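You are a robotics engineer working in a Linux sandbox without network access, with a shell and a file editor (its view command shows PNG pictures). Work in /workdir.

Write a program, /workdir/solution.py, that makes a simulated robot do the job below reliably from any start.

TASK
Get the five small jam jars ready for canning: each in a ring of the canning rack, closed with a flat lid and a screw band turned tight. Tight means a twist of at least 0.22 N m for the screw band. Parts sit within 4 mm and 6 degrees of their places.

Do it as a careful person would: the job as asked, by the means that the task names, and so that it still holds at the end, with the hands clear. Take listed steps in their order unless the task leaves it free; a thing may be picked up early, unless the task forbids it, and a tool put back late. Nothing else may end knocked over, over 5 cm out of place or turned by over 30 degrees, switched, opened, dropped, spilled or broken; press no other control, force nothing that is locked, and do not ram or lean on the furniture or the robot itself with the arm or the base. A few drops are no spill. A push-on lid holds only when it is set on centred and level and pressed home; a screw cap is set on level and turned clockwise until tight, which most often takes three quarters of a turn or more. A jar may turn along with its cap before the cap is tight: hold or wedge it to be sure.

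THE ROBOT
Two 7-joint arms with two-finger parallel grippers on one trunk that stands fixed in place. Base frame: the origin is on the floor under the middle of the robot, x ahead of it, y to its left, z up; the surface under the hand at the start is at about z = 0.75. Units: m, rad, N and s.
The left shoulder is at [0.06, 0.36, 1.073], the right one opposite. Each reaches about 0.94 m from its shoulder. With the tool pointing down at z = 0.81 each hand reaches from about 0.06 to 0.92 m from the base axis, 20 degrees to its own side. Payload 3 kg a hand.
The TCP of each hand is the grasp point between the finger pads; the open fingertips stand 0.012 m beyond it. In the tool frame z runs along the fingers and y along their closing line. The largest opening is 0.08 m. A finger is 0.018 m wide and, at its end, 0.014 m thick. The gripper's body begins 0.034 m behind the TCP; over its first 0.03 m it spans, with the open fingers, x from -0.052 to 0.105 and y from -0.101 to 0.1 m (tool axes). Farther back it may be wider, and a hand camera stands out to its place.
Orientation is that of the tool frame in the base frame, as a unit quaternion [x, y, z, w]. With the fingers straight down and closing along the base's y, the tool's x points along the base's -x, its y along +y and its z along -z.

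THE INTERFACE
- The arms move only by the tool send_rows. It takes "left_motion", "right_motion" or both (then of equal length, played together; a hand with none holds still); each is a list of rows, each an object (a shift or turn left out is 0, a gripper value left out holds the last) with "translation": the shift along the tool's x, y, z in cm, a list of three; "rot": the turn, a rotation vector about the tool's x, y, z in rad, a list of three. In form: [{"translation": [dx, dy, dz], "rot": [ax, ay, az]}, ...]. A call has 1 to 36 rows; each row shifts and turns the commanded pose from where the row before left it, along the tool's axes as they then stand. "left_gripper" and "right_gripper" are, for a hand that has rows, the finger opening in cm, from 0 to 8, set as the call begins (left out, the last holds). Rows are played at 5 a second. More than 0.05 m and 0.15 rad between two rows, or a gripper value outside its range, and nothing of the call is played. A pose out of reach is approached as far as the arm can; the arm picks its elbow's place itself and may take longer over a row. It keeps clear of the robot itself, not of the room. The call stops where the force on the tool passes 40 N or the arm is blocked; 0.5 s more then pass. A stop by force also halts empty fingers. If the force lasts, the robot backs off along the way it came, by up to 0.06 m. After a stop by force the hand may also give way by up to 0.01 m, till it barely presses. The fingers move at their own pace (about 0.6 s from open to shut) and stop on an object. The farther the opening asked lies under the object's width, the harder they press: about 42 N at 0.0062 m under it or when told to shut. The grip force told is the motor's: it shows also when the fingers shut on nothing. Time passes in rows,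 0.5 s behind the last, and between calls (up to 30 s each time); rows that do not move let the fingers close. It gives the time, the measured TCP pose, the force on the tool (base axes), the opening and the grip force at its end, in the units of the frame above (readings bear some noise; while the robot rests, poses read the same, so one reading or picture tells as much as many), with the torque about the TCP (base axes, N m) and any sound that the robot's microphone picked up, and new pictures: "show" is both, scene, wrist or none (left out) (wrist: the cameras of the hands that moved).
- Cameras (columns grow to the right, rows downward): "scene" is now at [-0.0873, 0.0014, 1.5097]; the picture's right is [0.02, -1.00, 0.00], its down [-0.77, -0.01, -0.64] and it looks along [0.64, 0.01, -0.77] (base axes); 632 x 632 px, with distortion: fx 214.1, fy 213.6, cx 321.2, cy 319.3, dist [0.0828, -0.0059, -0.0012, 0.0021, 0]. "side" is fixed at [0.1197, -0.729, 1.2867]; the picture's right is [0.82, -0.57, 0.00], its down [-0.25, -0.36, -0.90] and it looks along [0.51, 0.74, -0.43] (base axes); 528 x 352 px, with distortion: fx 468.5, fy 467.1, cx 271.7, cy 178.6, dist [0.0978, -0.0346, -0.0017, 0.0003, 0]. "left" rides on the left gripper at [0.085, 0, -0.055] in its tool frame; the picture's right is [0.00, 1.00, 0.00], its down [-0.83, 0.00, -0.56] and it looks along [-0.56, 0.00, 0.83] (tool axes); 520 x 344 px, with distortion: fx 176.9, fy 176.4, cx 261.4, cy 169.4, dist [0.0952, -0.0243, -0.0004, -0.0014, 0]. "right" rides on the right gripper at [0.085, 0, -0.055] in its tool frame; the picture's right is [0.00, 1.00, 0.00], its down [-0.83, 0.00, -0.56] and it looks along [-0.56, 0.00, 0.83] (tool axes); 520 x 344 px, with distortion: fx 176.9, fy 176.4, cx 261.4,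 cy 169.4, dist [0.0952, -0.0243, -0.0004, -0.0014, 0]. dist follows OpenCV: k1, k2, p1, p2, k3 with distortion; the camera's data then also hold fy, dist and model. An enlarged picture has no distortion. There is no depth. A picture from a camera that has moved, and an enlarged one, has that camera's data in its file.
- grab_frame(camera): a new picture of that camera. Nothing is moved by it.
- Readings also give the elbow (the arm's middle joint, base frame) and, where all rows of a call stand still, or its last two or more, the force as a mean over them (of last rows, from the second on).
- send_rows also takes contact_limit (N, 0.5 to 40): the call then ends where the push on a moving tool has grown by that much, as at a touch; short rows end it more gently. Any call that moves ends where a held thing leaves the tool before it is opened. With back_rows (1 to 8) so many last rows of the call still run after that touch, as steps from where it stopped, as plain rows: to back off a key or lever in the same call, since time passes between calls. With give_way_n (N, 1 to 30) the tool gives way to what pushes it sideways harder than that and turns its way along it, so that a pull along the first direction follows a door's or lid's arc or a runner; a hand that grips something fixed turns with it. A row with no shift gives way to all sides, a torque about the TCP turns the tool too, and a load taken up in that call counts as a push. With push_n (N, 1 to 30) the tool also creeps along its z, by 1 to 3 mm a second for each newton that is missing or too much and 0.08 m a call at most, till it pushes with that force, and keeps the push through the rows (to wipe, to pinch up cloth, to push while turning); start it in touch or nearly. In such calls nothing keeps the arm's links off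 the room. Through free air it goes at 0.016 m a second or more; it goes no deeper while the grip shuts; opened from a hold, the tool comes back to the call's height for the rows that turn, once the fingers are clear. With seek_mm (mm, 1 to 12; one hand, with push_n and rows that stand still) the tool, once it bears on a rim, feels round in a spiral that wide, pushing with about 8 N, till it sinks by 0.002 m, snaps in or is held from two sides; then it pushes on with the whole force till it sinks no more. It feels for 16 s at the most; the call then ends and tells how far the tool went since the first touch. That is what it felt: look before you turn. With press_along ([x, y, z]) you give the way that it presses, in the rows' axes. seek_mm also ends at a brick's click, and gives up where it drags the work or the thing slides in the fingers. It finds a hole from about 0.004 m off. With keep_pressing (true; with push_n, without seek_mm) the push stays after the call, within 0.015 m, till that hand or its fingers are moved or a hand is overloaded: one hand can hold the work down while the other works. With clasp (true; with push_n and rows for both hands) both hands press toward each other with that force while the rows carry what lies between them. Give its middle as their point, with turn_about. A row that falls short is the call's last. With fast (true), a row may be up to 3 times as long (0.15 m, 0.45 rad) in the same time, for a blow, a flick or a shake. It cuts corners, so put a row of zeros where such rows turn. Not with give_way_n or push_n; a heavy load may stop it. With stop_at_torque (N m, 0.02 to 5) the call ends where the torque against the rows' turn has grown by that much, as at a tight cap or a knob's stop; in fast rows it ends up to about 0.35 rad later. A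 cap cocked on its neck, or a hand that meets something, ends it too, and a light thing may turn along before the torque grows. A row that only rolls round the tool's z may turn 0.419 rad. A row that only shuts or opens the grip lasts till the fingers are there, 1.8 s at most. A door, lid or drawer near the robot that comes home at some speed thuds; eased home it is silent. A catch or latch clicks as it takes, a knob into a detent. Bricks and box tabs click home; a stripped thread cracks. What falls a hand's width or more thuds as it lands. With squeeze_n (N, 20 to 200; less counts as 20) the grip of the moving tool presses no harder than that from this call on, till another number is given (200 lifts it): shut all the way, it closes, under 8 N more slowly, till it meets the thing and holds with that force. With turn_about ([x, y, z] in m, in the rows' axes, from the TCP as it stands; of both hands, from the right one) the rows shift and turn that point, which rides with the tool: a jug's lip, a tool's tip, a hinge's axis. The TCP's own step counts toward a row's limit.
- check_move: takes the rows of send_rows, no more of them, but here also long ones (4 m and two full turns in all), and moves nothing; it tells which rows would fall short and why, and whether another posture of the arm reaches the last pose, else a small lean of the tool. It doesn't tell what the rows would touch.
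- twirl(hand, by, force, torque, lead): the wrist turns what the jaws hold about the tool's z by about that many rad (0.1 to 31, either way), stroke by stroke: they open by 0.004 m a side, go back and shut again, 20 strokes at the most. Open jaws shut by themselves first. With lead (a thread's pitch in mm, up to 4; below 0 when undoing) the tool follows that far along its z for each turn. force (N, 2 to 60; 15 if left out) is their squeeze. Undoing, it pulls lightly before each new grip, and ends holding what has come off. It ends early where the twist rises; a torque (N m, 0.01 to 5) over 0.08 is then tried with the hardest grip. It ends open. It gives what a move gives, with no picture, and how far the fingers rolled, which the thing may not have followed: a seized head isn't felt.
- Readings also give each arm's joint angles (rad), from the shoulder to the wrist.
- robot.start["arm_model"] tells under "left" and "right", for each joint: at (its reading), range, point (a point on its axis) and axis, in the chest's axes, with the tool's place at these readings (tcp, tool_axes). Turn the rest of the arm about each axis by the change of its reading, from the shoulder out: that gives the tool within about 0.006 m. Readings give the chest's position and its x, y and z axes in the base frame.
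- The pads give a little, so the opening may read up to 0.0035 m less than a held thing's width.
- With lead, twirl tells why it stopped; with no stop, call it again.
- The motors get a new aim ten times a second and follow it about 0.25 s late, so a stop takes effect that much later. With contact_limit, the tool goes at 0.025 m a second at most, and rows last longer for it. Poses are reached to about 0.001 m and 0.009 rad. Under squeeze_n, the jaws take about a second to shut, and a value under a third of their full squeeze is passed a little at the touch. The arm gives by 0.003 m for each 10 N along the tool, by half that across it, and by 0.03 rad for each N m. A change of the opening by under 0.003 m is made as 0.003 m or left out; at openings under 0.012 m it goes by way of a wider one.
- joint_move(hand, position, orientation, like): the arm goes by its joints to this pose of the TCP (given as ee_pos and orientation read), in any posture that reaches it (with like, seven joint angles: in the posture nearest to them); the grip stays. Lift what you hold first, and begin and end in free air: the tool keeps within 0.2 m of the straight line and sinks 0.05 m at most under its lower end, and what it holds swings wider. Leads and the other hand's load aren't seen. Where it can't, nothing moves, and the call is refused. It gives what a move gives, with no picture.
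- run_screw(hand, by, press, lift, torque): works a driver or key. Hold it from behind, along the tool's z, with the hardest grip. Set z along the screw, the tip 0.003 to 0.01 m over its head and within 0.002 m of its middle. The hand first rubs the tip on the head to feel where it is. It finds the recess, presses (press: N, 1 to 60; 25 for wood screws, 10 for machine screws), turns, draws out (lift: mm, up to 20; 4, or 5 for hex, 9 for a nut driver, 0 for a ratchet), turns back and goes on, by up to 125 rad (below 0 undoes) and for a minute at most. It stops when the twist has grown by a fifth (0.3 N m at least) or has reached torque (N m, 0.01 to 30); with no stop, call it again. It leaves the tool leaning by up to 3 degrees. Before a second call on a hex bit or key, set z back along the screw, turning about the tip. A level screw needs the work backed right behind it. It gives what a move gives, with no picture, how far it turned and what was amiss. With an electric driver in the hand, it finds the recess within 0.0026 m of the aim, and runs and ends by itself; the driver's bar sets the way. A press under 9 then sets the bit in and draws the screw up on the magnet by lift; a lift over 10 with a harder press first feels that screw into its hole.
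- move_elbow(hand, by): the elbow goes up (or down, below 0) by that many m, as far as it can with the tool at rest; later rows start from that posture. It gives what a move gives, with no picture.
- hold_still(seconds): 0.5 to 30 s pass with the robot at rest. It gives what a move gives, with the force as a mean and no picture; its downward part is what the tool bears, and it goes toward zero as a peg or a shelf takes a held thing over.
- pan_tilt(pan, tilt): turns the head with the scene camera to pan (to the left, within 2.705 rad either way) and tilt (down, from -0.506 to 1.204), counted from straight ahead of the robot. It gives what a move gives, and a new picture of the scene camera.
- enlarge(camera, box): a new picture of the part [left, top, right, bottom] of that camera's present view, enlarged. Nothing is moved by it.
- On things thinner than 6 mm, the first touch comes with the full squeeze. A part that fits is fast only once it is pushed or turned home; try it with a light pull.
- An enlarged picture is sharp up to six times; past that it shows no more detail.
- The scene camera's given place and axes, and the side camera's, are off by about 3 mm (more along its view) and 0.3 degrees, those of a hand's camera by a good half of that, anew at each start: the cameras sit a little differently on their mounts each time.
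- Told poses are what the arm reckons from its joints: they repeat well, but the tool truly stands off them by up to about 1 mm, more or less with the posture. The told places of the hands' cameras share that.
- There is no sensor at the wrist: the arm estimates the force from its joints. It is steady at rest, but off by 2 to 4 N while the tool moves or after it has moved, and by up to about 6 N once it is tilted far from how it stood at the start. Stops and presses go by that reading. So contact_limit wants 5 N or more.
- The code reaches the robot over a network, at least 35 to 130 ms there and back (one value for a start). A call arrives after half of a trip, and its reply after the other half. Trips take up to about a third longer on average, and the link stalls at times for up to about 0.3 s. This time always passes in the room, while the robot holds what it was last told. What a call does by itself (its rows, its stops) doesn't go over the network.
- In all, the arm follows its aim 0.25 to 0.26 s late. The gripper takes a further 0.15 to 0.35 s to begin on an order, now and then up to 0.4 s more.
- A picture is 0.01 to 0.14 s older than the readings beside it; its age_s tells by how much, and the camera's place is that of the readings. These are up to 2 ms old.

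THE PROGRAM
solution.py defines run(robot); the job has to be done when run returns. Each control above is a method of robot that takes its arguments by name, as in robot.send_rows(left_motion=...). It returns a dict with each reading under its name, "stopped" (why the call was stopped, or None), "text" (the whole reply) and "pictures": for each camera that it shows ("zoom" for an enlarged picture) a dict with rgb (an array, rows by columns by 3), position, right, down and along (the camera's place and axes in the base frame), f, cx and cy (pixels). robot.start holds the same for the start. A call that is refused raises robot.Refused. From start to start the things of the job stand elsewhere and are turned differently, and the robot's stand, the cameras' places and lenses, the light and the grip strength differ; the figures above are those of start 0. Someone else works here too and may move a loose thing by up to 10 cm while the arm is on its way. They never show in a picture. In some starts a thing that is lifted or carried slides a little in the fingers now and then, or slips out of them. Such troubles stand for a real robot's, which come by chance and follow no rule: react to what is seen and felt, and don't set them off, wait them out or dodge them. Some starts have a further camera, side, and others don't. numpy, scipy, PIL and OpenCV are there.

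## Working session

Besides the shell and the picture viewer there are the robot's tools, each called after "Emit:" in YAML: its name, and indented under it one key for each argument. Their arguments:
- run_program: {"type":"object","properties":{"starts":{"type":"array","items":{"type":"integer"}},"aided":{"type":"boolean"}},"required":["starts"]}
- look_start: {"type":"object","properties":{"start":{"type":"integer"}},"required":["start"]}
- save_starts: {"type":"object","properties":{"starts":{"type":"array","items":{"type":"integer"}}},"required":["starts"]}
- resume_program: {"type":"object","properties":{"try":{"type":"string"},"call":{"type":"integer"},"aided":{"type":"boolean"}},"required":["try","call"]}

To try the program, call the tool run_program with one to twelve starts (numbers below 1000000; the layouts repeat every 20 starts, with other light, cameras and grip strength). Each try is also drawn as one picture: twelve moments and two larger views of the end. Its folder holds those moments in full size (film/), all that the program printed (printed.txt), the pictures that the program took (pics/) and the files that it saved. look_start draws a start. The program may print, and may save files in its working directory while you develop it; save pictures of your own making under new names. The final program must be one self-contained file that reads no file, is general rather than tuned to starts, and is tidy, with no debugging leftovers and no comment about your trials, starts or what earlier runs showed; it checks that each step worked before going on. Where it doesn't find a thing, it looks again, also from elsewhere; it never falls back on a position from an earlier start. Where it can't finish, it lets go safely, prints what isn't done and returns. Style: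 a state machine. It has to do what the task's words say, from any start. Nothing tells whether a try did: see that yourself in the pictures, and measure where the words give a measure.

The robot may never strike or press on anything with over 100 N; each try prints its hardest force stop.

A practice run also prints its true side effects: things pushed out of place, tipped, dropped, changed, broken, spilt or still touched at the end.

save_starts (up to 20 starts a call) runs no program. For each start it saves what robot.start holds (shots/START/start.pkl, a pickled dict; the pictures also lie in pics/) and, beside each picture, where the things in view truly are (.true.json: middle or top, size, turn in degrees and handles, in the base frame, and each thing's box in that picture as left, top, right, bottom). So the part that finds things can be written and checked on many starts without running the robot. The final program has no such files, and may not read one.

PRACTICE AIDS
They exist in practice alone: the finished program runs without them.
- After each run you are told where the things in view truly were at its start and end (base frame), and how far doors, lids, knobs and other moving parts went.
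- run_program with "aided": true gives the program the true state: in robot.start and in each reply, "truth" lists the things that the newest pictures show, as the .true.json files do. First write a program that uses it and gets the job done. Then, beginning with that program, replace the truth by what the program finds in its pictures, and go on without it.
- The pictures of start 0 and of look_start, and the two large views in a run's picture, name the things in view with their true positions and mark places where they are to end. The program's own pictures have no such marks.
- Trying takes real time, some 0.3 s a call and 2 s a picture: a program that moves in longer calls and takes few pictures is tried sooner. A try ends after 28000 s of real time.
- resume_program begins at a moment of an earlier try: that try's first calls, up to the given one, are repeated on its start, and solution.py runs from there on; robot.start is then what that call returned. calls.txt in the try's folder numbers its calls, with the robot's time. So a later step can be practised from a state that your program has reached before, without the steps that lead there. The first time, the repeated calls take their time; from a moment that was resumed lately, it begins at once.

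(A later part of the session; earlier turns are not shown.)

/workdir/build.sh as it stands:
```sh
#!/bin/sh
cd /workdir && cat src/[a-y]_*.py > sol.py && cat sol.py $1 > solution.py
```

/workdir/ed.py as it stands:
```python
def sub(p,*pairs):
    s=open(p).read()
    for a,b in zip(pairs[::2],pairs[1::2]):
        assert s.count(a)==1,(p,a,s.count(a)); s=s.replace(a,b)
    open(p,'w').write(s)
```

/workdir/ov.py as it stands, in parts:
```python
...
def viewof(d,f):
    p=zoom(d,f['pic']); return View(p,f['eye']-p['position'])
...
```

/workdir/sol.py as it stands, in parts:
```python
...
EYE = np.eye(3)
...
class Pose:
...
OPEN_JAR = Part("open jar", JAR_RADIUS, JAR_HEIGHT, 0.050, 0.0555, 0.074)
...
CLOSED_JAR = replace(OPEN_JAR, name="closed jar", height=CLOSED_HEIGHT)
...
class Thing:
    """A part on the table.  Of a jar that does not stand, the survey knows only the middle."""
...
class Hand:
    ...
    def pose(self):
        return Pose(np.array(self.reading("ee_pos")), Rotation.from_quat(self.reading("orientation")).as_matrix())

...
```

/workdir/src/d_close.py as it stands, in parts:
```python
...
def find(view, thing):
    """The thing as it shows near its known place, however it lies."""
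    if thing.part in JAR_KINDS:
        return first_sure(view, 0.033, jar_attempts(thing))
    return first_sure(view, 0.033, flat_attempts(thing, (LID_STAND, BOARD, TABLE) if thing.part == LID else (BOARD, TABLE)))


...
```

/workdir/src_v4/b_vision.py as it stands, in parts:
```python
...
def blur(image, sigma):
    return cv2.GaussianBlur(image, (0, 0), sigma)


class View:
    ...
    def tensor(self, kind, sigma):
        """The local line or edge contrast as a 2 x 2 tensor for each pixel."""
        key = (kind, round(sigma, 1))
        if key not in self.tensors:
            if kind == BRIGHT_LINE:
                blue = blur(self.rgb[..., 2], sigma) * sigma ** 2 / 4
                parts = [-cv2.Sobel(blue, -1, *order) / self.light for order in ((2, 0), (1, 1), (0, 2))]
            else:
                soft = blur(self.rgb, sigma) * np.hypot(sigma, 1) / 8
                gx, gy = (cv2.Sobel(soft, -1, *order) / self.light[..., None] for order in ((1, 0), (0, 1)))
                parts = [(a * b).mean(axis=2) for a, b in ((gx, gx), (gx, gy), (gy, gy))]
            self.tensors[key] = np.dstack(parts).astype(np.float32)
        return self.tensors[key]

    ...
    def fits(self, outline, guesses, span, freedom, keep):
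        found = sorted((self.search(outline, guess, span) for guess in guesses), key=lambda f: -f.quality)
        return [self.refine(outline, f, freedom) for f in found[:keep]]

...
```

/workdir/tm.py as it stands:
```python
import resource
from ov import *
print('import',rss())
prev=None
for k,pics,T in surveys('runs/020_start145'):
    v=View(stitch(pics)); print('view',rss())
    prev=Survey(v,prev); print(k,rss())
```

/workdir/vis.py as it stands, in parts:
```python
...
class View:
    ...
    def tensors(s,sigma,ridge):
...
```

```bash
cd /workdir && python3 - <<'E'
from ed import sub
sub('src/b_vision.py','''blur(self.rgb, sigma) * np.hypot(sigma, 1) / 8''','''blur(self.rgb, sigma) * np.float32(np.hypot(sigma, 1) / 8)''',
'''np.dstack(parts).astype(np.float32)''','''np.dstack(parts)''')
E
./build.sh dev.py; python3 tm.py | grep -v view; python3 - <<'E'
from ov import *
d='runs/020_start154'
f=[f for f in fits(d) if f['pic']==34][0]; v=viewof(d,f)
s=find(v,Thing(CLOSED_JAR,Pose(np.array([.413,-.046,.75]),EYE))); print(s.part.name,s.pose.quality,s.pose.p)
f=[f for f in fits(d) if f['name']=='jar_mouth'][0]; v=viewof(d,f); s=find(v,Thing(OPEN_JAR,Pose(f['guess'][0],EYE))); print(s.part.name,s.pose.quality,f['res'][2],[t.dtype for t in v.tensors.values()])
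E
(python3 ts2.py runs/019_start12[0289] > a1.txt & python3 ts2.py runs/019_start13[2356] > a2.txt; wait; cat a1.txt a2.txt)
```

```text
import (78, 78)
2 (207, 163)
22 (262, 222)
38 (262, 222)
54 (262, 219)
70 (262, 219)
86 (262, 238)
closed jar 0.5160710109149647 [ 0.4128209  -0.0468889   0.74984491]
open jar 0.7371092114304679 0.7371092114304679 [dtype('float32'), dtype('float32')]
runs/019_start120 ok 6
runs/019_start122 ok 13
019_start128 60 rackq0.35 false l[ 0.9  -0.04  0.76]
019_start128 98 rackq0.35 false l[ 0.9  -0.04  0.76]
runs/019_start128 ok 6
runs/019_start129 ok 7
runs/019_start132 ok 9
runs/019_start133 ok 7
runs/019_start135 ok 8
019_start136 62 rackq0.27 miss C[0.47 0.08 0.78] false O[0.46 0.08 0.78]
runs/019_start136 ok 8
```

```bash
cd /workdir && cat > tw.py <<'E'
import glob,re,sys,numpy as np
A=[]
for d in sorted(glob.glob(f'runs/{sys.argv[1]}_start*')):
    T=open(d+'/printed.txt').read(); out=[]
    for blk in T.split('== tighten')[1:]:
        blk=blk.split('\n==')[0]
        s=np.array([[float(a),float(b)] for a,b in re.findall(r'still Tl(\S+) Tr(\S+)',blk)])
        if len(s)<3: continue
        dl,dr=s[-2]-s[-1]; out.append(f'{-dl:.2f}/{dr:.2f}({len(s)})'); A.append((-dl,dr))
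    snd=set(re.findall(r'heard[^\n]{0,60}|sound[^\n]{0,60}',T))
    print(d[-3:],*out,snd or '')
print(np.min(A,0),np.max(A,0))
E
python3 tw.py 020; grep -A42 -m1 "== tighten" runs/020_start145/printed.txt | cut -c1-130
```

```text
141 0.48/0.68(3) 0.81/0.70(4) 0.79/0.87(3) 0.68/0.40(3) 0.70/0.55(3) 
142 0.42/0.18(4) 0.65/0.61(3) 0.50/0.58(4) 0.48/0.31(3) 0.62/0.64(6) 
143 0.44/0.48(3) 0.60/0.59(3) 0.42/0.42(3) 0.64/0.44(3) 0.76/0.65(7) 
144 0.69/0.69(3) 0.54/0.68(5) 0.53/0.29(3) 0.51/0.55(3) 0.30/0.31(3) 
145 0.46/0.61(3) 0.66/0.50(3) 0.59/0.60(3) 0.63/0.65(3) 0.49/0.34(3) 
146 0.49/0.27(4) 0.68/0.44(3) 0.66/0.38(3) 0.80/0.57(3) 0.60/0.58(3) {'heard: thud heard=thud stopped in row 11 (right hand)=the held th'}
147 0.63/0.54(3) 
150 0.59/0.57(3) 0.48/0.48(6) 0.41/0.49(3) 0.36/0.60(6) 0.68/0.61(3) 
151 0.58/0.73(3) 0.52/0.37(3) 0.54/0.51(3) 0.45/0.33(3) 0.45/0.35(3) 
154 0.35/0.41(3) 0.40/0.47(3) 0.54/0.52(3) 0.38/0.42(5) 0.60/0.83(3) 0.33/0.28(3) 
157 0.75/0.57(8) 0.46/0.42(6) 0.47/0.58(3) 0.56/0.37(4) 0.31/0.22(3) 
158 0.54/0.49(6) 0.49/0.30(3) 0.53/0.49(3) 0.71/0.56(5) 0.73/0.63(3) 
[0.3  0.18] [0.81 0.87]
== tighten #72 t138
    #73 t139 r n1 gripper=6.6 p[415.5,-137.4,862.2] F[-1.8, -0.5, 2.0] w65.8 q-1.1,-0.1 
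    #74 t141 r n5  p[416.1,-137.9,862.8] F[0.7, 0.2, -0.2] w65.8 q-0.8,-1.7 
    #75 t142 r n4  p[416.7,-138.6,940.1] F[0.3, 0.9, 0.2] w65.8 q-0.9,-1.4 
    #76 t144 joint_move right p[416.3,-138.3,939.8] q-0.2 
    #77 t145 r n3 gripper=6.6 p[415.1,-138.,862.6] F[0.2, -0.7, 1.2] w65.8 q-0.2,-1.6 
  fit pic14 band_top q0.63 p[418.4,-138.,813.5] tilt0.2 
    #79 t150 l n20 gripper=8.0 p[430.5,0.4,880.7] F[1.0, -2.5, 0.3] w80.1 q0.2,-2.9 
    #80 t151 r n1 gripper=6.8 p[419.5,-137.7,849.1] F[0.0, 0.4, -0.1] w68.9 q-0.2,-1.7 
    #81 t153 r n6 contact_limit=7.0 p[418.5,-137.7,826.5] F[0.8, -0.1, 1.6] w68.9 q-0.2,-1.7 
    #82 t154 r n1 gripper=0.0 p[418.4,-137.8,826.5] F[0.1, -0.4, 1.1] w53.2 q-0.2,-1.7 
    #83 t156 r n5  p[418.9,-138.2,918.] F[0.7, 1.6, -2.2] w53.2 q-0.2,-1.6 
    #84 t157 l n4  p[422.6,-92.9,871.6] F[1.2, -1.5, -0.7] w80.1 q0.3,-2.9 
    #85 t160 l n11 contact_limit=10.0 p[419.1,-137.4,868.1] F[1.0, -0.4, -0.8] w80.1 q0.3,-2.9 
    #86 still Tl-0.26 Tr-0.12 Fr[0.6, 0.1, -1.3] w53.2 g42.9
    #87 t163 l n1 gripper=0.0 p[418.3,-137.7,868.2] F[-2.2, -0.3, -0.2] w54.9 q0.3,-2.9 
    #88 t164 r n1  p[418.6,-137.5,917.5] F[4.6, -1.6, -1.1] w53.2 q-0.2,-1.6 
    #89 still Tl-0.81 Tr0.5 Fr[3.9, -1.3, -1.1] w53.2 g42.5
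    #90 t166 l n1 gripper=8.0 p[418.6,-138.2,868.3] F[0.9, -2.4, -0.5] w79.8 q0.3,-2.9 
    #91 still Tl-0.35 Tr-0.11 Fr[0.1, 0.9, -3.0] w53.2 g43.3
    #92 t168 l n1 gripper=8.0 p[418.6,-138.2,868.3] F[0.8, -2.8, -0.6] w79.8 q0.3,-2.9 
    #93 t169 l n5  p[430.7,1.3,879.9] F[0.0, -2.4, -0.7] w79.8 q0.2,-2.9 
    #94 t171 r n6  p[417.6,-138.4,846.7] F[1.3, 0.9, 0.0] w53.2 q-0.2,-1.6 
    #95 t173 r n10 contact_limit=6.0 p[417.4,-138.3,826.6] F[0.3, -0.8, -2.9] w53.2 q-0.2,-1.7 stopped in row 9 (right hand): TOUC
    #96 t174 r n1 gripper=6.8 p[417.5,-138.2,826.7] F[1.2, -0.2, -0.6] w68.3 q-0.2,-1.7 
    #97 t176 r n3  p[417.2,-138.3,876.5] F[1.9, 0.0, 1.0] w68.3 q-0.2,-1.6 
== rack #97 t176
  plan closed jar left tilt-8 roll42 cost0.88 stretch0.678
    #98 t177 r n4  p[417.,-138.5,940.2] F[-1.4, -0.9, -0.4] w68.3 q-0.2,-1.6 
    #99 t180 joint_move right p[319.6,-579.9,1000.2] q-0.1 
    #100 t185 l n21 gripper=8.0 p[418.1,-138.1,874.2] F[0.3, -1.4, 0.7] w79.8 q0.1,-2.3 
  fit pic15 closed_top q0.62 p[409.8,-139.5,751.2] tilt0.0 
    #102 t191 l n27 gripper=8.0 p[410.,-139.,874.3] F[0.5, -1.7, 0.6] w79.8 q-0.5,0.6 
  fit pic16 closed_top q0.59 p[410.5,-142.,751.] tilt0.0 
  calib left [-0.5,-1.2,-1.1]
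    #104 t194 l n10 gripper=8.0 p[668.,14.7,987.] F[0.0, -1.3, -0.9] w79.8 q-0.5,-0.2 
  fit pic17 rack_plate q0.65 p[692.9,4.,762.] tilt0.0 
  plan closed jar left tilt-8 roll42 cost0.88 stretch0.676
  plan closed jar left tilt-8 roll40 cost0.79 stretch0.498
    #106 t197 l n8 gripper=6.8 p[405.2,-131.9,895.8] F[0.1, -0.6, 0.8] w67.8 q-0.3,-0.3 
  fit pic18 closed_top q0.56 p[409.9,-140.4,750.1] tilt0.3 
  plan closed jar left tilt-8 roll40 cost0.79 stretch0.498
    #108 t198 l n3 gripper=6.8 p[408.2,-138.3,849.1] F[0.8, -0.3, -1.3] w67.8 q-0.3,-0.3 
```

```bash
cd /workdir && cat > tw2.py <<'E'
import glob,re,sys,numpy as np
for d in sorted(glob.glob(f'runs/{sys.argv[1]}_start*')):
    T=open(d+'/printed.txt').read(); out=[]
    for blk in T.split('== tighten')[1:]:
        a,_,b=blk.partition('== rack')
        if '==' in a or not b: continue
        rel=re.findall(r' r n1 gripper=6.8 p\[([^\]]*)\]',a)[-1]; p=np.array([float(x) for x in rel.split(',')])
        fit=re.findall(r'closed_top q\S+ p\[([^\]]*)\]',b)[0]; q=np.array([float(x) for x in fit.split(',')])
        out.append(f'{(q-p)[:2].round(1)} z{p[2]:.0f}')
    print(d[-3:],*out)
E
python3 tw2.py 020
```

```text
141 [4.3 4.1] z827 [-0.7 -0.2] z826 [3.5 4.9] z826 [-1.2 -0.3] z827 [-2.4 -0.6] z827
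142 [-2.8 -2.9] z826 [-0.2  0.6] z826 [-0.8  0.5] z826 [-6.3 -3.3] z827 [7.7 1.3] z826
143 [0.4 3.1] z826 [-0.7  1.2] z826 [-0.7  0.5] z826 [-5.1 -2.5] z826 [-7.3 -1.3] z826
144 [ 1.2 -0.8] z826 [-3.1 -1.8] z827 [2.9 3.5] z827 [-1.9 -1.9] z827 [-8.  -4.4] z826
145 [-7.7 -1.3] z827 [-7.2 -5.1] z827 [-2.3  0.6] z826 [-0.8 -0.3] z827 [-1.9  0.9] z826
146 [2.9 4.5] z827 [0.8 1.7] z826 [-1.9 -0.6] z826 [-1.4  3.2] z826 [-1.7  2.9] z827
147 [-1.3 -0.1] z826
150 [-2.4 -0.7] z826 [-1.1  1.5] z827 [-1.7 -2. ] z826 [2.  0.4] z826 [-0.5 -0.1] z826
151 [3.9 3.3] z827 [-6.  -2.3] z827 [-1.8  1.8] z827 [-7.7 -2.4] z827 [-2.1  1.2] z826
154 [ 0.3 -0.5] z827 [0.1 1.2] z826 [ 0.  -1.1] z826 [0.  0.2] z826 [0.1 1.1] z827 [-6.5 -3.4] z826
157 [-2.6  0. ] z826 [-1.6  1.7] z826 [-1.8 -1.6] z827 [-2.2 -1.9] z827 [1.3 1.6] z827
158 [ 2.4 -1.7] z827 [-0.2 -0.5] z826 [-1.   0.6] z826 [-7.5 -1. ] z827 [-0.4  0.9] z826
```

```bash
cd /workdir && cat > solution.py <<'E'
import numpy as np
def run(robot):
    def show(tag,r):
        print(tag,r['right_ee_pos'],r['right_orientation'],r['right_gripper_width'],r['right_contact_force'],r['right_torque'])
        g=robot.grab_frame(camera='right')
        for t in g.get('truth') or []:
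            if abs(t['centre'][0]-0.415)<0.03 and abs(t['centre'][1]+0.138)<0.03: print('   ',t['name'],t['centre'],t['tilt'],t['yaw'])
        robot.enlarge(camera='right',box=[130,60,390,232])
    show('start',robot.start)
    show('down',robot.send_rows(right_motion=[{'translation':[0,0,0.26]}]*10,contact_limit=6))
    show('open',robot.send_rows(right_motion=[{}],right_gripper=6.8))
    show('up',robot.send_rows(right_motion=[{'translation':[0,0,-2.5]}]*2))
E
```

```text
(no output)
```

Emit:
resume_program:
  try: "020_start145"
  call: 94
  aided: true

```text
start 145: the program ran to its end; ended at 176 s after 11 calls; force stops 0; side effects: none; picture: runs/021_start145/film.png
truly, at the start (base frame, m): canning rack middle [0.693, 0.004, 0.774], turned -89.0 degrees; small jam jar middle [0.775, 0.172, 0.799], turned 1.0 degrees; flat lid middle [0.538, -0.09, 0.781], turned -89.0 degrees; small jam jar middle [0.756, 0.276, 0.799], turned 161.0 degrees; flat lid middle [0.539, -0.165, 0.781], turned -89.0 degrees; small jam jar middle [0.51, 0.265, 0.799], turned 22.0 degrees; flat lid middle [0.54, -0.24, 0.781], turned -89.0 degrees; small jam jar middle [0.624, 0.17, 0.799], turned 154.0 degrees; flat lid middle [0.541, -0.315, 0.781], turned -89.0 degrees; small jam jar middle [0.632, 0.385, 0.799], turned -147.0 degrees; flat lid middle [0.542, -0.39, 0.781], turned -89.0 degrees; screw band middle [0.771, -0.185, 0.769], turned -89.0 degrees; screw band middle [0.785, -0.288, 0.769], turned 97.0 degrees; screw band middle [0.644, -0.465, 0.757], turned 154.0 degrees; screw band middle [0.646, -0.201, 0.769], turned 32.0 degrees; screw band middle [0.696, -0.375, 0.769], turned -8.0 degrees
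truly, at the end (base frame, m): canning rack middle [0.693, 0.004, 0.774], turned -89.0 degrees; small jam jar middle [0.775, 0.172, 0.799], turned 1.0 degrees; flat lid middle [0.418, -0.138, 0.824], turned 8.0 degrees; small jam jar middle [0.756, 0.276, 0.799], turned 161.0 degrees; flat lid middle [0.539, -0.165, 0.781], turned -89.0 degrees; small jam jar middle [0.51, 0.265, 0.799], turned 22.0 degrees; flat lid middle [0.54, -0.24, 0.781], turned -89.0 degrees; small jam jar middle [0.418, -0.138, 0.787], turned -148.0 degrees; flat lid middle [0.541, -0.315, 0.781], turned -89.0 degrees; small jam jar middle [0.632, 0.385, 0.799], turned -147.0 degrees; flat lid middle [0.542, -0.39, 0.781], turned -89.0 degrees; screw band middle [0.771, -0.185, 0.769], turned -89.0 degrees; screw band middle [0.785, -0.288, 0.769], turned 97.0 degrees; screw band middle [0.644, -0.465, 0.757], turned 154.0 degrees; screw band middle [0.418, -0.138, 0.82], turned -111.0 degrees; screw band middle [0.696, -0.375, 0.769], turned -8.0 degrees
start [0.4176, -0.1385, 0.8466] [0.876, -0.483, 0.002, -0.002] 0.0532 [1.3, 0.9, 0.0] [-0.18, -0.03, 0.07]
    flat lid [0.417, -0.137, 0.844] 1 8.0
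    small jam jar [0.417, -0.138, 0.807] 1 -148.0
    screw band [0.417, -0.138, 0.841] 1 -111.0
down [0.4175, -0.1384, 0.8268] [0.875, -0.483, 0.002, -0.001] 0.0532 [-0.5, -0.3, -1.6] [0.03, -0.01, 0.03]
    flat lid [0.417, -0.137, 0.824] 1 8.0
    small jam jar [0.417, -0.138, 0.787] 1 -148.0
    screw band [0.417, -0.138, 0.821] 1 -111.0
open [0.4177, -0.1383, 0.8268] [0.875, -0.483, 0.002, -0.001] 0.0683 [-0.3, 0.0, 0.0] [0.01, 0.02, 0.06]
    flat lid [0.418, -0.138, 0.824] 0 8.0
    small jam jar [0.418, -0.138, 0.787] 0 -148.0
    screw band [0.418, -0.138, 0.82] 0 -111.0
up [0.4168, -0.1381, 0.8768] [0.875, -0.483, 0.002, -0.002] 0.0683 [1.4, 0.1, 0.6] [-0.07, 0.12, -0.06]
    flat lid [0.418, -0.138, 0.824] 0 8.0
    small jam jar [0.418, -0.138, 0.787] 0 -148.0
    screw band [0.418, -0.138, 0.82] 0 -111.0
```

```bash
cd /workdir && cat > solution.py <<'E'
import numpy as np
def run(robot):
    g=robot.grab_frame(camera='right')
    for t in g.get('truth') or []:
        if abs(t['centre'][0]-0.415)<0.03 and abs(t['centre'][1]+0.138)<0.03: print('   ',t['name'],t['centre'],t['tilt'],t['yaw'])
    print(robot.start['text'][:1500])
    robot.enlarge(camera='right',box=[130,100,390,272])
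E
sed -n 92,101p runs/020_start145/calls.txt
```

```text
92 167.5 s send_rows
93 169.1 s send_rows
94 170.8 s send_rows
95 173.2 s send_rows
96 174.3 s send_rows
97 175.5 s send_rows
98 177.0 s send_rows
99 179.9 s joint_move
100 184.7 s send_rows
101 184.7 s enlarge
```

Emit:
resume_program:
  try: "020_start145"
  call: 96
  aided: true

```text
start 145: the program ran to its end; ended at 174 s after 2 calls; force stops 0; side effects: none; picture: runs/022_start145/film.png
truly, at the start (base frame, m): canning rack middle [0.693, 0.004, 0.774], turned -89.0 degrees; small jam jar middle [0.775, 0.172, 0.799], turned 1.0 degrees; flat lid middle [0.538, -0.09, 0.781], turned -89.0 degrees; small jam jar middle [0.756, 0.276, 0.799], turned 161.0 degrees; flat lid middle [0.539, -0.165, 0.781], turned -89.0 degrees; small jam jar middle [0.51, 0.265, 0.799], turned 22.0 degrees; flat lid middle [0.54, -0.24, 0.781], turned -89.0 degrees; small jam jar middle [0.624, 0.17, 0.799], turned 154.0 degrees; flat lid middle [0.541, -0.315, 0.781], turned -89.0 degrees; small jam jar middle [0.632, 0.385, 0.799], turned -147.0 degrees; flat lid middle [0.542, -0.39, 0.781], turned -89.0 degrees; screw band middle [0.771, -0.185, 0.769], turned -89.0 degrees; screw band middle [0.785, -0.288, 0.769], turned 97.0 degrees; screw band middle [0.644, -0.465, 0.757], turned 154.0 degrees; screw band middle [0.646, -0.201, 0.769], turned 32.0 degrees; screw band middle [0.696, -0.375, 0.769], turned -8.0 degrees
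truly, at the end (base frame, m): canning rack middle [0.693, 0.004, 0.774], turned -89.0 degrees; small jam jar middle [0.775, 0.172, 0.799], turned 1.0 degrees; flat lid middle [0.411, -0.14, 0.824], turned 9.0 degrees; small jam jar middle [0.756, 0.276, 0.799], turned 161.0 degrees; flat lid middle [0.539, -0.165, 0.781], turned -89.0 degrees; small jam jar middle [0.51, 0.265, 0.799], turned 22.0 degrees; flat lid middle [0.54, -0.24, 0.781], turned -89.0 degrees; small jam jar middle [0.411, -0.141, 0.787], turned -147.0 degrees; flat lid middle [0.541, -0.315, 0.781], turned -89.0 degrees; small jam jar middle [0.632, 0.385, 0.799], turned -147.0 degrees; flat lid middle [0.542, -0.39, 0.781], turned -89.0 degrees; screw band middle [0.771, -0.185, 0.769], turned -89.0 degrees; screw band middle [0.785, -0.288, 0.769], turned 97.0 degrees; screw band middle [0.644, -0.465, 0.757], turned 154.0 degrees; screw band middle [0.411, -0.141, 0.82], turned -110.0 degrees; screw band middle [0.696, -0.375, 0.769], turned -8.0 degrees
    flat lid [0.411, -0.14, 0.824] 0 9.0
    small jam jar [0.411, -0.141, 0.787] 0 -147.0
    screw band [0.411, -0.141, 0.82] 0 -110.0
time_s: 174.3
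left_ee_pos: [0.4305, 0.0014, 0.8799]
left_orientation: [0.541, 0.499, -0.501, 0.456]
left_contact_force: [-0.4, -2.4, -0.6]
left_mean force: [-0.41, -2.51, -0.35]
left_torque: [-0.24, -0.09, -0.14]
left_gripper_width: 0.0798
left_gripper_force: 0.1
left_joint angles: [0.185, 0.443, 0.223, 2.414, 1.812, 1.318, -2.873]
left_elbow: [0.261, 0.3039, 1.3239]
right_ee_pos: [0.4176, -0.138, 0.8266]
right_orientation: [0.875, -0.483, -0.001, -0.004]
right_contact_force: [1.2, -0.2, -0.6]
right_mean force: [0.95, -0.53, -1.16]
right_torque: [-0.04, 0.09, -0.01]
right_gripper_width: 0.0683
right_gripper_force: 0.1
right_joint angles: [0.738, 0.164, -0.166, 2.66, 0.105, 0.314, -1.656]
right_elbow: [0.1669, -0.2812, 1.3709]
right joints allow a turn about the tool's z of: [4.363, -2.094]
chest position: [-0.0001, -0.0002, 1.0731]
chest axes: [[1.0, 0.0, 0.0], [0.0, 1.0, 0.0], [0.0, 0.0, 1.0]]
head pan, tilt: [-0.002, 0.798]
```

```bash
cd /workdir && ./build.sh && wc solution.py && python3 -c "import solution" && (python3 -m pyflakes solution.py 2>/dev/null; awk 'length>130' solution.py | wc -l); tail -5 solution.py
```

```text
 1557  8279 72926 solution.py
0
        return False


def run(robot):
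    Job(robot).run()
```

Emit:
run_program:
  starts: [160,168,169,172,173,175,176,179,167,162]

```text
start 160: the program ran to its end; ended at 1029 s after 596 calls; force stops 0; side effects: none; picture: runs/023_start160/film.png
truly, at the start (base frame, m): canning rack middle [0.707, 0.088, 0.774], turned -92.0 degrees; small jam jar middle [0.788, 0.277, 0.799], turned 178.0 degrees; flat lid middle [0.547, 0.001, 0.781], turned -92.0 degrees; small jam jar middle [0.645, 0.357, 0.799], turned -65.0 degrees; flat lid middle [0.545, -0.074, 0.781], turned -92.0 degrees; small jam jar middle [0.764, 0.551, 0.777], turned 177.0 degrees; flat lid middle [0.542, -0.149, 0.781], turned -92.0 degrees; small jam jar middle [0.684, 0.266, 0.799], turned 35.0 degrees; flat lid middle [0.54, -0.224, 0.781], turned -92.0 degrees; small jam jar middle [0.542, 0.152, 0.799], turned -96.0 degrees; flat lid middle [0.538, -0.299, 0.781], turned -92.0 degrees; screw band middle [0.776, -0.104, 0.769], turned -92.0 degrees; screw band middle [0.752, -0.225, 0.769], turned -2.0 degrees; screw band middle [0.637, -0.352, 0.766], turned 73.0 degrees; screw band middle [0.619, -0.129, 0.769], turned -158.0 degrees; screw band middle [0.737, -0.341, 0.769], turned -113.0 degrees
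truly, at the end (base frame, m): canning rack middle [0.707, 0.088, 0.774], turned -92.0 degrees; small jam jar middle [0.65, 0.133, 0.803], turned -110.0 degrees; flat lid middle [0.782, 0.086, 0.84], turned 45.0 degrees; small jam jar middle [0.728, 0.017, 0.803], turned -39.0 degrees; flat lid middle [0.732, 0.157, 0.84], turned 29.0 degrees; small jam jar middle [0.646, 0.045, 0.803], turned 94.0 degrees; flat lid middle [0.728, 0.018, 0.84], turned -4.0 degrees; small jam jar middle [0.732, 0.158, 0.803], turned 104.0 degrees; flat lid middle [0.65, 0.133, 0.84], turned 48.0 degrees; small jam jar middle [0.782, 0.086, 0.803], turned 9.0 degrees; flat lid middle [0.646, 0.045, 0.84], turned 51.0 degrees; screw band middle [0.728, 0.017, 0.836], turned 12.0 degrees; screw band middle [0.65, 0.133, 0.836], turned -135.0 degrees; screw band middle [0.732, 0.158, 0.836], turned -142.0 degrees; screw band middle [0.782, 0.086, 0.836], turned 107.0 degrees; screw band middle [0.646, 0.045, 0.836], turned 27.0 degrees
All five jars stand closed in the rack.

start 168: the program ran to its end; ended at 1051 s after 616 calls; force stops 0; side effects: none; picture: runs/023_start168/film.png
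truly, at the start (base frame, m): canning rack middle [0.811, 0.088, 0.774], turned -92.0 degrees; small jam jar middle [0.824, 0.29, 0.799], turned 45.0 degrees; flat lid middle [0.652, 0.001, 0.781], turned -92.0 degrees; small jam jar middle [0.715, 0.5, 0.799], turned -71.0 degrees; flat lid middle [0.65, -0.074, 0.781], turned -92.0 degrees; small jam jar middle [0.9, 0.389, 0.799], turned 71.0 degrees; flat lid middle [0.648, -0.149, 0.781], turned -92.0 degrees; small jam jar middle [0.707, 0.28, 0.799], turned 16.0 degrees; flat lid middle [0.645, -0.224, 0.781], turned -92.0 degrees; small jam jar middle [0.682, 0.416, 0.799], turned 66.0 degrees; flat lid middle [0.643, -0.299, 0.781], turned -92.0 degrees; screw band middle [0.839, -0.128, 0.769], turned -90.0 degrees; screw band middle [0.8, -0.327, 0.769], turned 15.0 degrees; screw band middle [0.691, -0.401, 0.757], turned -56.0 degrees; screw band middle [0.732, -0.135, 0.769], turned -115.0 degrees; screw band middle [0.897, -0.221, 0.769], turned 63.0 degrees
truly, at the end (base frame, m): canning rack middle [0.811, 0.088, 0.774], turned -92.0 degrees; small jam jar middle [0.832, 0.016, 0.803], turned 121.0 degrees; flat lid middle [0.885, 0.088, 0.84], turned 104.0 degrees; small jam jar middle [0.753, 0.133, 0.803], turned 28.0 degrees; flat lid middle [0.836, 0.159, 0.84], turned 94.0 degrees; small jam jar middle [0.751, 0.046, 0.803], turned 39.0 degrees; flat lid middle [0.832, 0.017, 0.84], turned 50.0 degrees; small jam jar middle [0.886, 0.088, 0.803], turned 156.0 degrees; flat lid middle [0.753, 0.133, 0.84], turned 91.0 degrees; small jam jar middle [0.837, 0.158, 0.803], turned -179.0 degrees; flat lid middle [0.751, 0.046, 0.84], turned 121.0 degrees; screw band middle [0.832, 0.016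, 0.836], turned -67.0 degrees; screw band middle [0.753, 0.133, 0.836], turned -69.0 degrees; screw band middle [0.837, 0.158, 0.836], turned -153.0 degrees; screw band middle [0.886, 0.087, 0.836], turned -161.0 degrees; screw band middle [0.751, 0.046, 0.836], turned 152.0 degrees
Trouble: the jar is not where it stood
All five jars stand closed in the rack.

start 169: the program ran to its end; ended at 1037 s after 596 calls; force stops 0; side effects: none; picture: runs/023_start169/film.png
truly, at the start (base frame, m): canning rack middle [0.705, 0.181, 0.774], turned -90.0 degrees; small jam jar middle [0.712, 0.373, 0.799], turned -75.0 degrees; flat lid middle [0.548, 0.089, 0.781], turned -90.0 degrees; small jam jar middle [0.74, 0.456, 0.799], turned -101.0 degrees; flat lid middle [0.548, 0.014, 0.781], turned -90.0 degrees; small jam jar middle [0.713, 0.551, 0.799], turned -114.0 degrees; flat lid middle [0.548, -0.061, 0.781], turned -90.0 degrees; small jam jar middle [0.601, 0.356, 0.799], turned 130.0 degrees; flat lid middle [0.548, -0.136, 0.781], turned -90.0 degrees; small jam jar middle [0.445, 0.354, 0.777], turned 92.0 degrees; flat lid middle [0.548, -0.211, 0.781], turned -90.0 degrees; screw band middle [0.78, -0.009, 0.769], turned -90.0 degrees; screw band middle [0.702, -0.281, 0.757], turned 65.0 degrees; screw band middle [0.677, -0.142, 0.769], turned -90.0 degrees; screw band middle [0.645, -0.03, 0.769], turned 47.0 degrees; screw band middle [0.794, -0.285, 0.757], turned -171.0 degrees
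truly, at the end (base frame, m): canning rack middle [0.705, 0.181, 0.774], turned -90.0 degrees; small jam jar middle [0.728, 0.252, 0.803], turned 51.0 degrees; flat lid middle [0.779, 0.181, 0.84], turned 98.0 degrees; small jam jar middle [0.646, 0.138, 0.803], turned 25.0 degrees; flat lid middle [0.728, 0.111, 0.84], turned 85.0 degrees; small jam jar middle [0.646, 0.224, 0.803], turned 23.0 degrees; flat lid middle [0.728, 0.252, 0.84], turned 97.0 degrees; small jam jar middle [0.729, 0.111, 0.803], turned -107.0 degrees; flat lid middle [0.647, 0.137, 0.84], turned 110.0 degrees; small jam jar middle [0.779, 0.181, 0.803], turned -68.0 degrees; flat lid middle [0.646, 0.224, 0.84], turned 145.0 degrees; screw band middle [0.728, 0.252, 0.836], turned -50.0 degrees; screw band middle [0.646, 0.138, 0.836], turned -79.0 degrees; screw band middle [0.729, 0.111, 0.836], turned 164.0 degrees; screw band middle [0.779, 0.181, 0.836], turned -35.0 degrees; screw band middle [0.646, 0.224, 0.836], turned -125.0 degrees
All five jars stand closed in the rack.

start 172: the program ran to its end; ended at 1022 s after 581 calls; force stops 0; side effects: none; picture: runs/023_start172/film.png
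truly, at the start (base frame, m): canning rack middle [0.761, -0.004, 0.774], turned -90.0 degrees; small jam jar middle [0.771, 0.173, 0.799], turned -1.0 degrees; flat lid middle [0.605, -0.097, 0.781], turned -90.0 degrees; small jam jar middle [0.678, 0.302, 0.799], turned 74.0 degrees; flat lid middle [0.605, -0.172, 0.781], turned -90.0 degrees; small jam jar middle [0.834, 0.275, 0.799], turned -52.0 degrees; flat lid middle [0.606, -0.247, 0.781], turned -90.0 degrees; small jam jar middle [0.662, 0.187, 0.799], turned -38.0 degrees; flat lid middle [0.606, -0.322, 0.781], turned -90.0 degrees; small jam jar middle [0.629, 0.387, 0.799], turned -16.0 degrees; flat lid middle [0.607, -0.397, 0.781], turned -90.0 degrees; screw band middle [0.79, -0.177, 0.769], turned 83.0 degrees; screw band middle [0.733, -0.376, 0.769], turned 0.0 degrees; screw band middle [0.736, -0.501, 0.757], turned -32.0 degrees; screw band middle [0.697, -0.224, 0.769], turned -176.0 degrees; screw band middle [0.848, -0.442, 0.767], turned -155.0 degrees
truly, at the end (base frame, m): canning rack middle [0.761, -0.004, 0.774], turned -90.0 degrees; small jam jar middle [0.786, -0.074, 0.803], turned 85.0 degrees; flat lid middle [0.836, -0.004, 0.84], turned 78.0 degrees; small jam jar middle [0.785, 0.066, 0.803], turned -145.0 degrees; flat lid middle [0.785, 0.065, 0.84], turned 118.0 degrees; small jam jar middle [0.702, -0.049, 0.803], turned 69.0 degrees; flat lid middle [0.786, -0.074, 0.84], turned 72.0 degrees; small jam jar middle [0.836, -0.004, 0.803], turned 85.0 degrees; flat lid middle [0.702, 0.039, 0.84], turned 113.0 degrees; small jam jar middle [0.703, 0.039, 0.803], turned 98.0 degrees; flat lid middle [0.702, -0.049, 0.84], turned 117.0 degrees; screw band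 middle [0.785, 0.066, 0.836], turned -40.0 degrees; screw band middle [0.786, -0.074, 0.836], turned -127.0 degrees; screw band middle [0.703, 0.039, 0.836], turned -94.0 degrees; screw band middle [0.836, -0.004, 0.836], turned 87.0 degrees; screw band middle [0.702, -0.049, 0.836], turned -14.0 degrees
All five jars stand closed in the rack.

start 173: the program ran to its end; ended at 1076 s after 647 calls; force stops 0; side effects: none; picture: runs/023_start173/film.png
truly, at the start (base frame, m): canning rack middle [0.717, 0.194, 0.774], turned -91.0 degrees; small jam jar middle [0.78, 0.374, 0.799], turned -116.0 degrees; flat lid middle [0.559, 0.105, 0.781], turned -91.0 degrees; small jam jar middle [0.781, 0.455, 0.799], turned 92.0 degrees; flat lid middle [0.558, 0.03, 0.781], turned -91.0 degrees; small jam jar middle [0.458, 0.389, 0.777], turned -91.0 degrees; flat lid middle [0.557, -0.045, 0.781], turned -91.0 degrees; small jam jar middle [0.682, 0.387, 0.799], turned 135.0 degrees; flat lid middle [0.556, -0.12, 0.781], turned -91.0 degrees; small jam jar middle [0.588, 0.502, 0.799], turned -64.0 degrees; flat lid middle [0.555, -0.195, 0.781], turned -91.0 degrees; screw band middle [0.754, 0.0, 0.769], turned -21.0 degrees; screw band middle [0.776, -0.089, 0.769], turned -171.0 degrees; screw band middle [0.713, -0.288, 0.757], turned -90.0 degrees; screw band middle [0.667, -0.011, 0.769], turned -128.0 degrees; screw band middle [0.68, -0.101, 0.769], turned -14.0 degrees
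truly, at the end (base frame, m): canning rack middle [0.717, 0.194, 0.774], turned -91.0 degrees; small jam jar middle [0.741, 0.266, 0.803], turned 17.0 degrees; flat lid middle [0.791, 0.193, 0.84], turned 77.0 degrees; small jam jar middle [0.657, 0.152, 0.803], turned -175.0 degrees; flat lid middle [0.741, 0.266, 0.84], turned 98.0 degrees; small jam jar middle [0.791, 0.193, 0.803], turned 155.0 degrees; flat lid middle [0.74, 0.125, 0.84], turned -53.0 degrees; small jam jar middle [0.659, 0.238, 0.803], turned -119.0 degrees; flat lid middle [0.66, 0.238, 0.84], turned 89.0 degrees; small jam jar middle [0.74, 0.124, 0.803], turned -98.0 degrees; flat lid middle [0.657, 0.152, 0.84], turned 81.0 degrees; screw band middle [0.74, 0.124, 0.836], turned 141.0 degrees; screw band middle [0.657, 0.152, 0.836], turned 40.0 degrees; screw band middle [0.659, 0.238, 0.836], turned -102.0 degrees; screw band middle [0.791, 0.193, 0.836], turned -156.0 degrees; screw band middle [0.741, 0.266, 0.836], turned -118.0 degrees
Trouble: the fingers met something at the open jar
Trouble: the closed jar has slipped out
All five jars stand closed in the rack.

start 175: the program ran to its end; ended at 1082 s after 607 calls; force stops 0; side effects: none; picture: runs/023_start175/film.png
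truly, at the start (base frame, m): canning rack middle [0.792, 0.073, 0.774], turned -86.0 degrees; small jam jar middle [0.779, 0.291, 0.799], turned 159.0 degrees; flat lid middle [0.598, -0.011, 0.781], turned -90.0 degrees; small jam jar middle [0.686, 0.389, 0.799], turned -58.0 degrees; flat lid middle [0.598, -0.086, 0.781], turned -90.0 degrees; small jam jar middle [0.757, 0.562, 0.777], turned 4.0 degrees; flat lid middle [0.598, -0.161, 0.781], turned -90.0 degrees; small jam jar middle [0.692, 0.246, 0.799], turned -92.0 degrees; flat lid middle [0.598, -0.236, 0.781], turned -90.0 degrees; small jam jar middle [0.584, 0.41, 0.799], turned 21.0 degrees; flat lid middle [0.598, -0.311, 0.781], turned -90.0 degrees; screw band middle [0.774, -0.15, 0.769], turned 94.0 degrees; screw band middle [0.854, -0.305, 0.769], turned -1.0 degrees; screw band middle [0.655, -0.398, 0.757], turned 144.0 degrees; screw band middle [0.677, -0.152, 0.769], turned 33.0 degrees; screw band middle [0.715, -0.296, 0.769], turned 93.0 degrees
truly, at the end (base frame, m): canning rack middle [0.792, 0.073, 0.774], turned -86.0 degrees; small jam jar middle [0.811, 0.144, 0.803], turned -146.0 degrees; flat lid middle [0.865, 0.078, 0.84], turned 35.0 degrees; small jam jar middle [0.736, 0.026, 0.803], turned -24.0 degrees; flat lid middle [0.819, 0.003, 0.84], turned -31.0 degrees; small jam jar middle [0.73, 0.112, 0.803], turned -133.0 degrees; flat lid middle [0.81, 0.144, 0.84], turned 30.0 degrees; small jam jar middle [0.865, 0.078, 0.803], turned -13.0 degrees; flat lid middle [0.735, 0.025, 0.84], turned 25.0 degrees; small jam jar middle [0.819, 0.003, 0.803], turned 11.0 degrees; flat lid middle [0.73, 0.111, 0.84], turned 40.0 degrees; screw band middle [0.736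, 0.026, 0.836], turned -68.0 degrees; screw band middle [0.73, 0.112, 0.836], turned 4.0 degrees; screw band middle [0.819, 0.003, 0.836], turned 21.0 degrees; screw band middle [0.865, 0.078, 0.836], turned -92.0 degrees; screw band middle [0.811, 0.144, 0.836], turned -56.0 degrees
Trouble: the open jar has slipped out
All five jars stand closed in the rack.

start 176: the program ran to its end; ended at 1127 s after 633 calls; force stops 0; side effects: none; picture: runs/023_start176/film.png
truly, at the start (base frame, m): canning rack middle [0.717, 0.043, 0.774], turned -93.0 degrees; small jam jar middle [0.777, 0.208, 0.799], turned 169.0 degrees; flat lid middle [0.555, -0.041, 0.781], turned -93.0 degrees; small jam jar middle [0.781, 0.378, 0.799], turned -167.0 degrees; flat lid middle [0.551, -0.116, 0.781], turned -93.0 degrees; small jam jar middle [0.765, 0.476, 0.793], turned -148.0 degrees; flat lid middle [0.547, -0.191, 0.781], turned -93.0 degrees; small jam jar middle [0.663, 0.22, 0.799], turned -132.0 degrees; flat lid middle [0.543, -0.265, 0.781], turned -93.0 degrees; small jam jar middle [0.622, 0.441, 0.799], turned -44.0 degrees; flat lid middle [0.539, -0.34, 0.781], turned -93.0 degrees; screw band middle [0.767, -0.158, 0.769], turned -173.0 degrees; screw band middle [0.647, -0.422, 0.757], turned 136.0 degrees; screw band middle [0.778, -0.426, 0.757], turned 41.0 degrees; screw band middle [0.67, -0.18, 0.769], turned -93.0 degrees; screw band middle [0.661, -0.324, 0.769], turned 110.0 degrees
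truly, at the end (base frame, m): canning rack middle [0.717, 0.043, 0.774], turned -93.0 degrees; small jam jar middle [0.744, 0.111, 0.803], turned -137.0 degrees; flat lid middle [0.79, 0.039, 0.84], turned 22.0 degrees; small jam jar middle [0.66, 0.089, 0.803], turned -139.0 degrees; flat lid middle [0.744, 0.111, 0.84], turned 16.0 degrees; small jam jar middle [0.655, 0.001, 0.803], turned -94.0 degrees; flat lid middle [0.736, -0.028, 0.84], turned -29.0 degrees; small jam jar middle [0.791, 0.039, 0.803], turned -63.0 degrees; flat lid middle [0.661, 0.088, 0.84], turned 17.0 degrees; small jam jar middle [0.736, -0.028, 0.803], turned -61.0 degrees; flat lid middle [0.655, 0.001, 0.84], turned 58.0 degrees; screw band middle [0.66, 0.089, 0.836], turned 59.0 degrees; screw band middle [0.736, -0.028, 0.836], turned 17.0 degrees; screw band middle [0.655, 0.001, 0.836], turned -4.0 degrees; screw band middle [0.791, 0.039, 0.836], turned 108.0 degrees; screw band middle [0.744, 0.111, 0.836], turned -41.0 degrees
Trouble: the closed jar has slipped out
All five jars stand closed in the rack.

start 179: the program ran to its end; ended at 1010 s after 613 calls; force stops 0; side effects: none; picture: runs/023_start179/film.png
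truly, at the start (base frame, m): canning rack middle [0.708, 0.127, 0.774], turned -91.0 degrees; small jam jar middle [0.789, 0.331, 0.799], turned -43.0 degrees; flat lid middle [0.549, 0.037, 0.781], turned -91.0 degrees; small jam jar middle [0.767, 0.431, 0.799], turned 80.0 degrees; flat lid middle [0.548, -0.038, 0.781], turned -91.0 degrees; small jam jar middle [0.71, 0.591, 0.777], turned -176.0 degrees; flat lid middle [0.547, -0.113, 0.781], turned -91.0 degrees; small jam jar middle [0.677, 0.293, 0.799], turned 178.0 degrees; flat lid middle [0.546, -0.188, 0.781], turned -91.0 degrees; small jam jar middle [0.6, 0.496, 0.799], turned 24.0 degrees; flat lid middle [0.545, -0.263, 0.781], turned -91.0 degrees; screw band middle [0.748, -0.081, 0.769], turned -150.0 degrees; screw band middle [0.797, -0.22, 0.769], turned 119.0 degrees; screw band middle [0.761, -0.343, 0.757], turned -56.0 degrees; screw band middle [0.669, -0.098, 0.769], turned -91.0 degrees; screw band middle [0.642, -0.232, 0.769], turned 56.0 degrees
truly, at the end (base frame, m): canning rack middle [0.708, 0.127, 0.774], turned -91.0 degrees; small jam jar middle [0.732, 0.197, 0.803], turned 96.0 degrees; flat lid middle [0.782, 0.126, 0.84], turned 75.0 degrees; small jam jar middle [0.648, 0.171, 0.803], turned -177.0 degrees; flat lid middle [0.732, 0.197, 0.84], turned 104.0 degrees; small jam jar middle [0.647, 0.084, 0.803], turned 170.0 degrees; flat lid middle [0.73, 0.055, 0.84], turned 80.0 degrees; small jam jar middle [0.782, 0.126, 0.803], turned -62.0 degrees; flat lid middle [0.648, 0.171, 0.84], turned 88.0 degrees; small jam jar middle [0.73, 0.055, 0.803], turned 117.0 degrees; flat lid middle [0.647, 0.084, 0.84], turned 92.0 degrees; screw band middle [0.73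, 0.055, 0.836], turned 119.0 degrees; screw band middle [0.648, 0.171, 0.836], turned 49.0 degrees; screw band middle [0.647, 0.084, 0.836], turned 128.0 degrees; screw band middle [0.782, 0.126, 0.836], turned -175.0 degrees; screw band middle [0.732, 0.197, 0.836], turned 15.0 degrees
All five jars stand closed in the rack.

start 167: the program ran to its end; ended at 1115 s after 653 calls; force stops 0; side effects: none; picture: runs/023_start167/film.png
truly, at the start (base frame, m): canning rack middle [0.739, 0.08, 0.774], turned -92.0 degrees; small jam jar middle [0.738, 0.247, 0.799], turned 14.0 degrees; flat lid middle [0.543, -0.001, 0.781], turned -92.0 degrees; small jam jar middle [0.54, 0.266, 0.799], turned -14.0 degrees; flat lid middle [0.541, -0.076, 0.781], turned -92.0 degrees; small jam jar middle [0.745, 0.489, 0.799], turned -89.0 degrees; flat lid middle [0.538, -0.151, 0.781], turned -92.0 degrees; small jam jar middle [0.657, 0.291, 0.799], turned -171.0 degrees; flat lid middle [0.536, -0.226, 0.781], turned -92.0 degrees; small jam jar middle [0.604, 0.414, 0.799], turned 178.0 degrees; flat lid middle [0.533, -0.301, 0.781], turned -92.0 degrees; screw band middle [0.772, -0.107, 0.769], turned -92.0 degrees; screw band middle [0.774, -0.202, 0.769], turned -92.0 degrees; screw band middle [0.697, -0.33, 0.769], turned 163.0 degrees; screw band middle [0.647, -0.101, 0.769], turned -149.0 degrees; screw band middle [0.773, -0.375, 0.757], turned 77.0 degrees
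truly, at the end (base frame, m): canning rack middle [0.739, 0.08, 0.774], turned -92.0 degrees; small jam jar middle [0.761, 0.008, 0.803], turned 124.0 degrees; flat lid middle [0.814, 0.077, 0.84], turned 60.0 degrees; small jam jar middle [0.814, 0.077, 0.803], turned 95.0 degrees; flat lid middle [0.766, 0.149, 0.84], turned 71.0 degrees; small jam jar middle [0.677, 0.038, 0.803], turned 177.0 degrees; flat lid middle [0.76, 0.008, 0.84], turned 76.0 degrees; small jam jar middle [0.765, 0.15, 0.803], turned -59.0 degrees; flat lid middle [0.681, 0.126, 0.84], turned 68.0 degrees; small jam jar middle [0.682, 0.125, 0.803], turned -103.0 degrees; flat lid middle [0.676, 0.038, 0.84], turned -90.0 degrees; screw band middle [0.761, 0.008, 0.836], turned 167.0 degrees; screw band middle [0.682, 0.125, 0.836], turned 156.0 degrees; screw band middle [0.765, 0.15, 0.836], turned 81.0 degrees; screw band middle [0.814, 0.077, 0.836], turned 142.0 degrees; screw band middle [0.677, 0.038, 0.836], turned -103.0 degrees
Trouble: the closed jar has slipped out
All five jars stand closed in the rack.

start 162: the program ran to its end; ended at 1100 s after 623 calls; force stops 0; side effects: none; picture: runs/023_start162/film.png
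truly, at the start (base frame, m): canning rack middle [0.705, 0.081, 0.774], turned -90.0 degrees; small jam jar middle [0.788, 0.245, 0.799], turned 81.0 degrees; flat lid middle [0.548, -0.011, 0.781], turned -90.0 degrees; small jam jar middle [0.616, 0.552, 0.777], turned -178.0 degrees; flat lid middle [0.548, -0.086, 0.781], turned -90.0 degrees; small jam jar middle [0.745, 0.56, 0.777], turned -7.0 degrees; flat lid middle [0.548, -0.161, 0.781], turned -90.0 degrees; small jam jar middle [0.606, 0.263, 0.799], turned 45.0 degrees; flat lid middle [0.548, -0.236, 0.781], turned -90.0 degrees; small jam jar middle [0.552, 0.356, 0.799], turned -51.0 degrees; flat lid middle [0.548, -0.311, 0.781], turned -90.0 degrees; screw band middle [0.776, -0.151, 0.769], turned 28.0 degrees; screw band middle [0.773, -0.293, 0.769], turned 76.0 degrees; screw band middle [0.747, -0.386, 0.757], turned -17.0 degrees; screw band middle [0.668, -0.083, 0.769], turned 162.0 degrees; screw band middle [0.636, -0.214, 0.769], turned -118.0 degrees
truly, at the end (base frame, m): canning rack middle [0.705, 0.081, 0.774], turned -90.0 degrees; small jam jar middle [0.728, 0.152, 0.803], turned 58.0 degrees; flat lid middle [0.78, 0.081, 0.84], turned 35.0 degrees; small jam jar middle [0.645, 0.038, 0.803], turned -14.0 degrees; flat lid middle [0.729, 0.011, 0.84], turned 18.0 degrees; small jam jar middle [0.646, 0.125, 0.803], turned -31.0 degrees; flat lid middle [0.728, 0.152, 0.84], turned -54.0 degrees; small jam jar middle [0.78, 0.081, 0.803], turned 125.0 degrees; flat lid middle [0.645, 0.038, 0.84], turned 42.0 degrees; small jam jar middle [0.729, 0.01, 0.803], turned -4.0 degrees; flat lid middle [0.646, 0.125, 0.84], turned 13.0 degrees; screw band middle [0.728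, 0.152, 0.836], turned 150.0 degrees; screw band middle [0.645, 0.038, 0.836], turned -64.0 degrees; screw band middle [0.646, 0.125, 0.836], turned -107.0 degrees; screw band middle [0.78, 0.081, 0.836], turned 3.0 degrees; screw band middle [0.729, 0.01, 0.836], turned 90.0 degrees
Trouble: the jar is not where it stood
All five jars stand closed in the rack.
```

```bash
cd /workdir && cp solution.py good_023.py && rm -rf src_v5 && cp -r src src_v5 && ls runs/023_start173/film; python3 - <<'E'
import glob,cv2,numpy as np
ims=[]
for d in sorted(glob.glob('runs/023_start*')):
    im=cv2.imread(d+'/film.png'); print(im.shape,end=' ')
E
```

```text
00_0s.png
01_46s.png
02_86s.png
03_120s.png
04_176s.png
05_246s.png
06_352s.png
07_492s.png
08_673s.png
09_795s.png
10_932s.png
11_1076s.png
(1000, 1280, 3) (1000, 1280, 3) (1000, 1280, 3) (1000, 1280, 3) (1000, 1280, 3) (1000, 1280, 3) (1000, 1280, 3) (1000, 1280, 3) (1000, 1280, 3) (1000, 1280, 3) 
```

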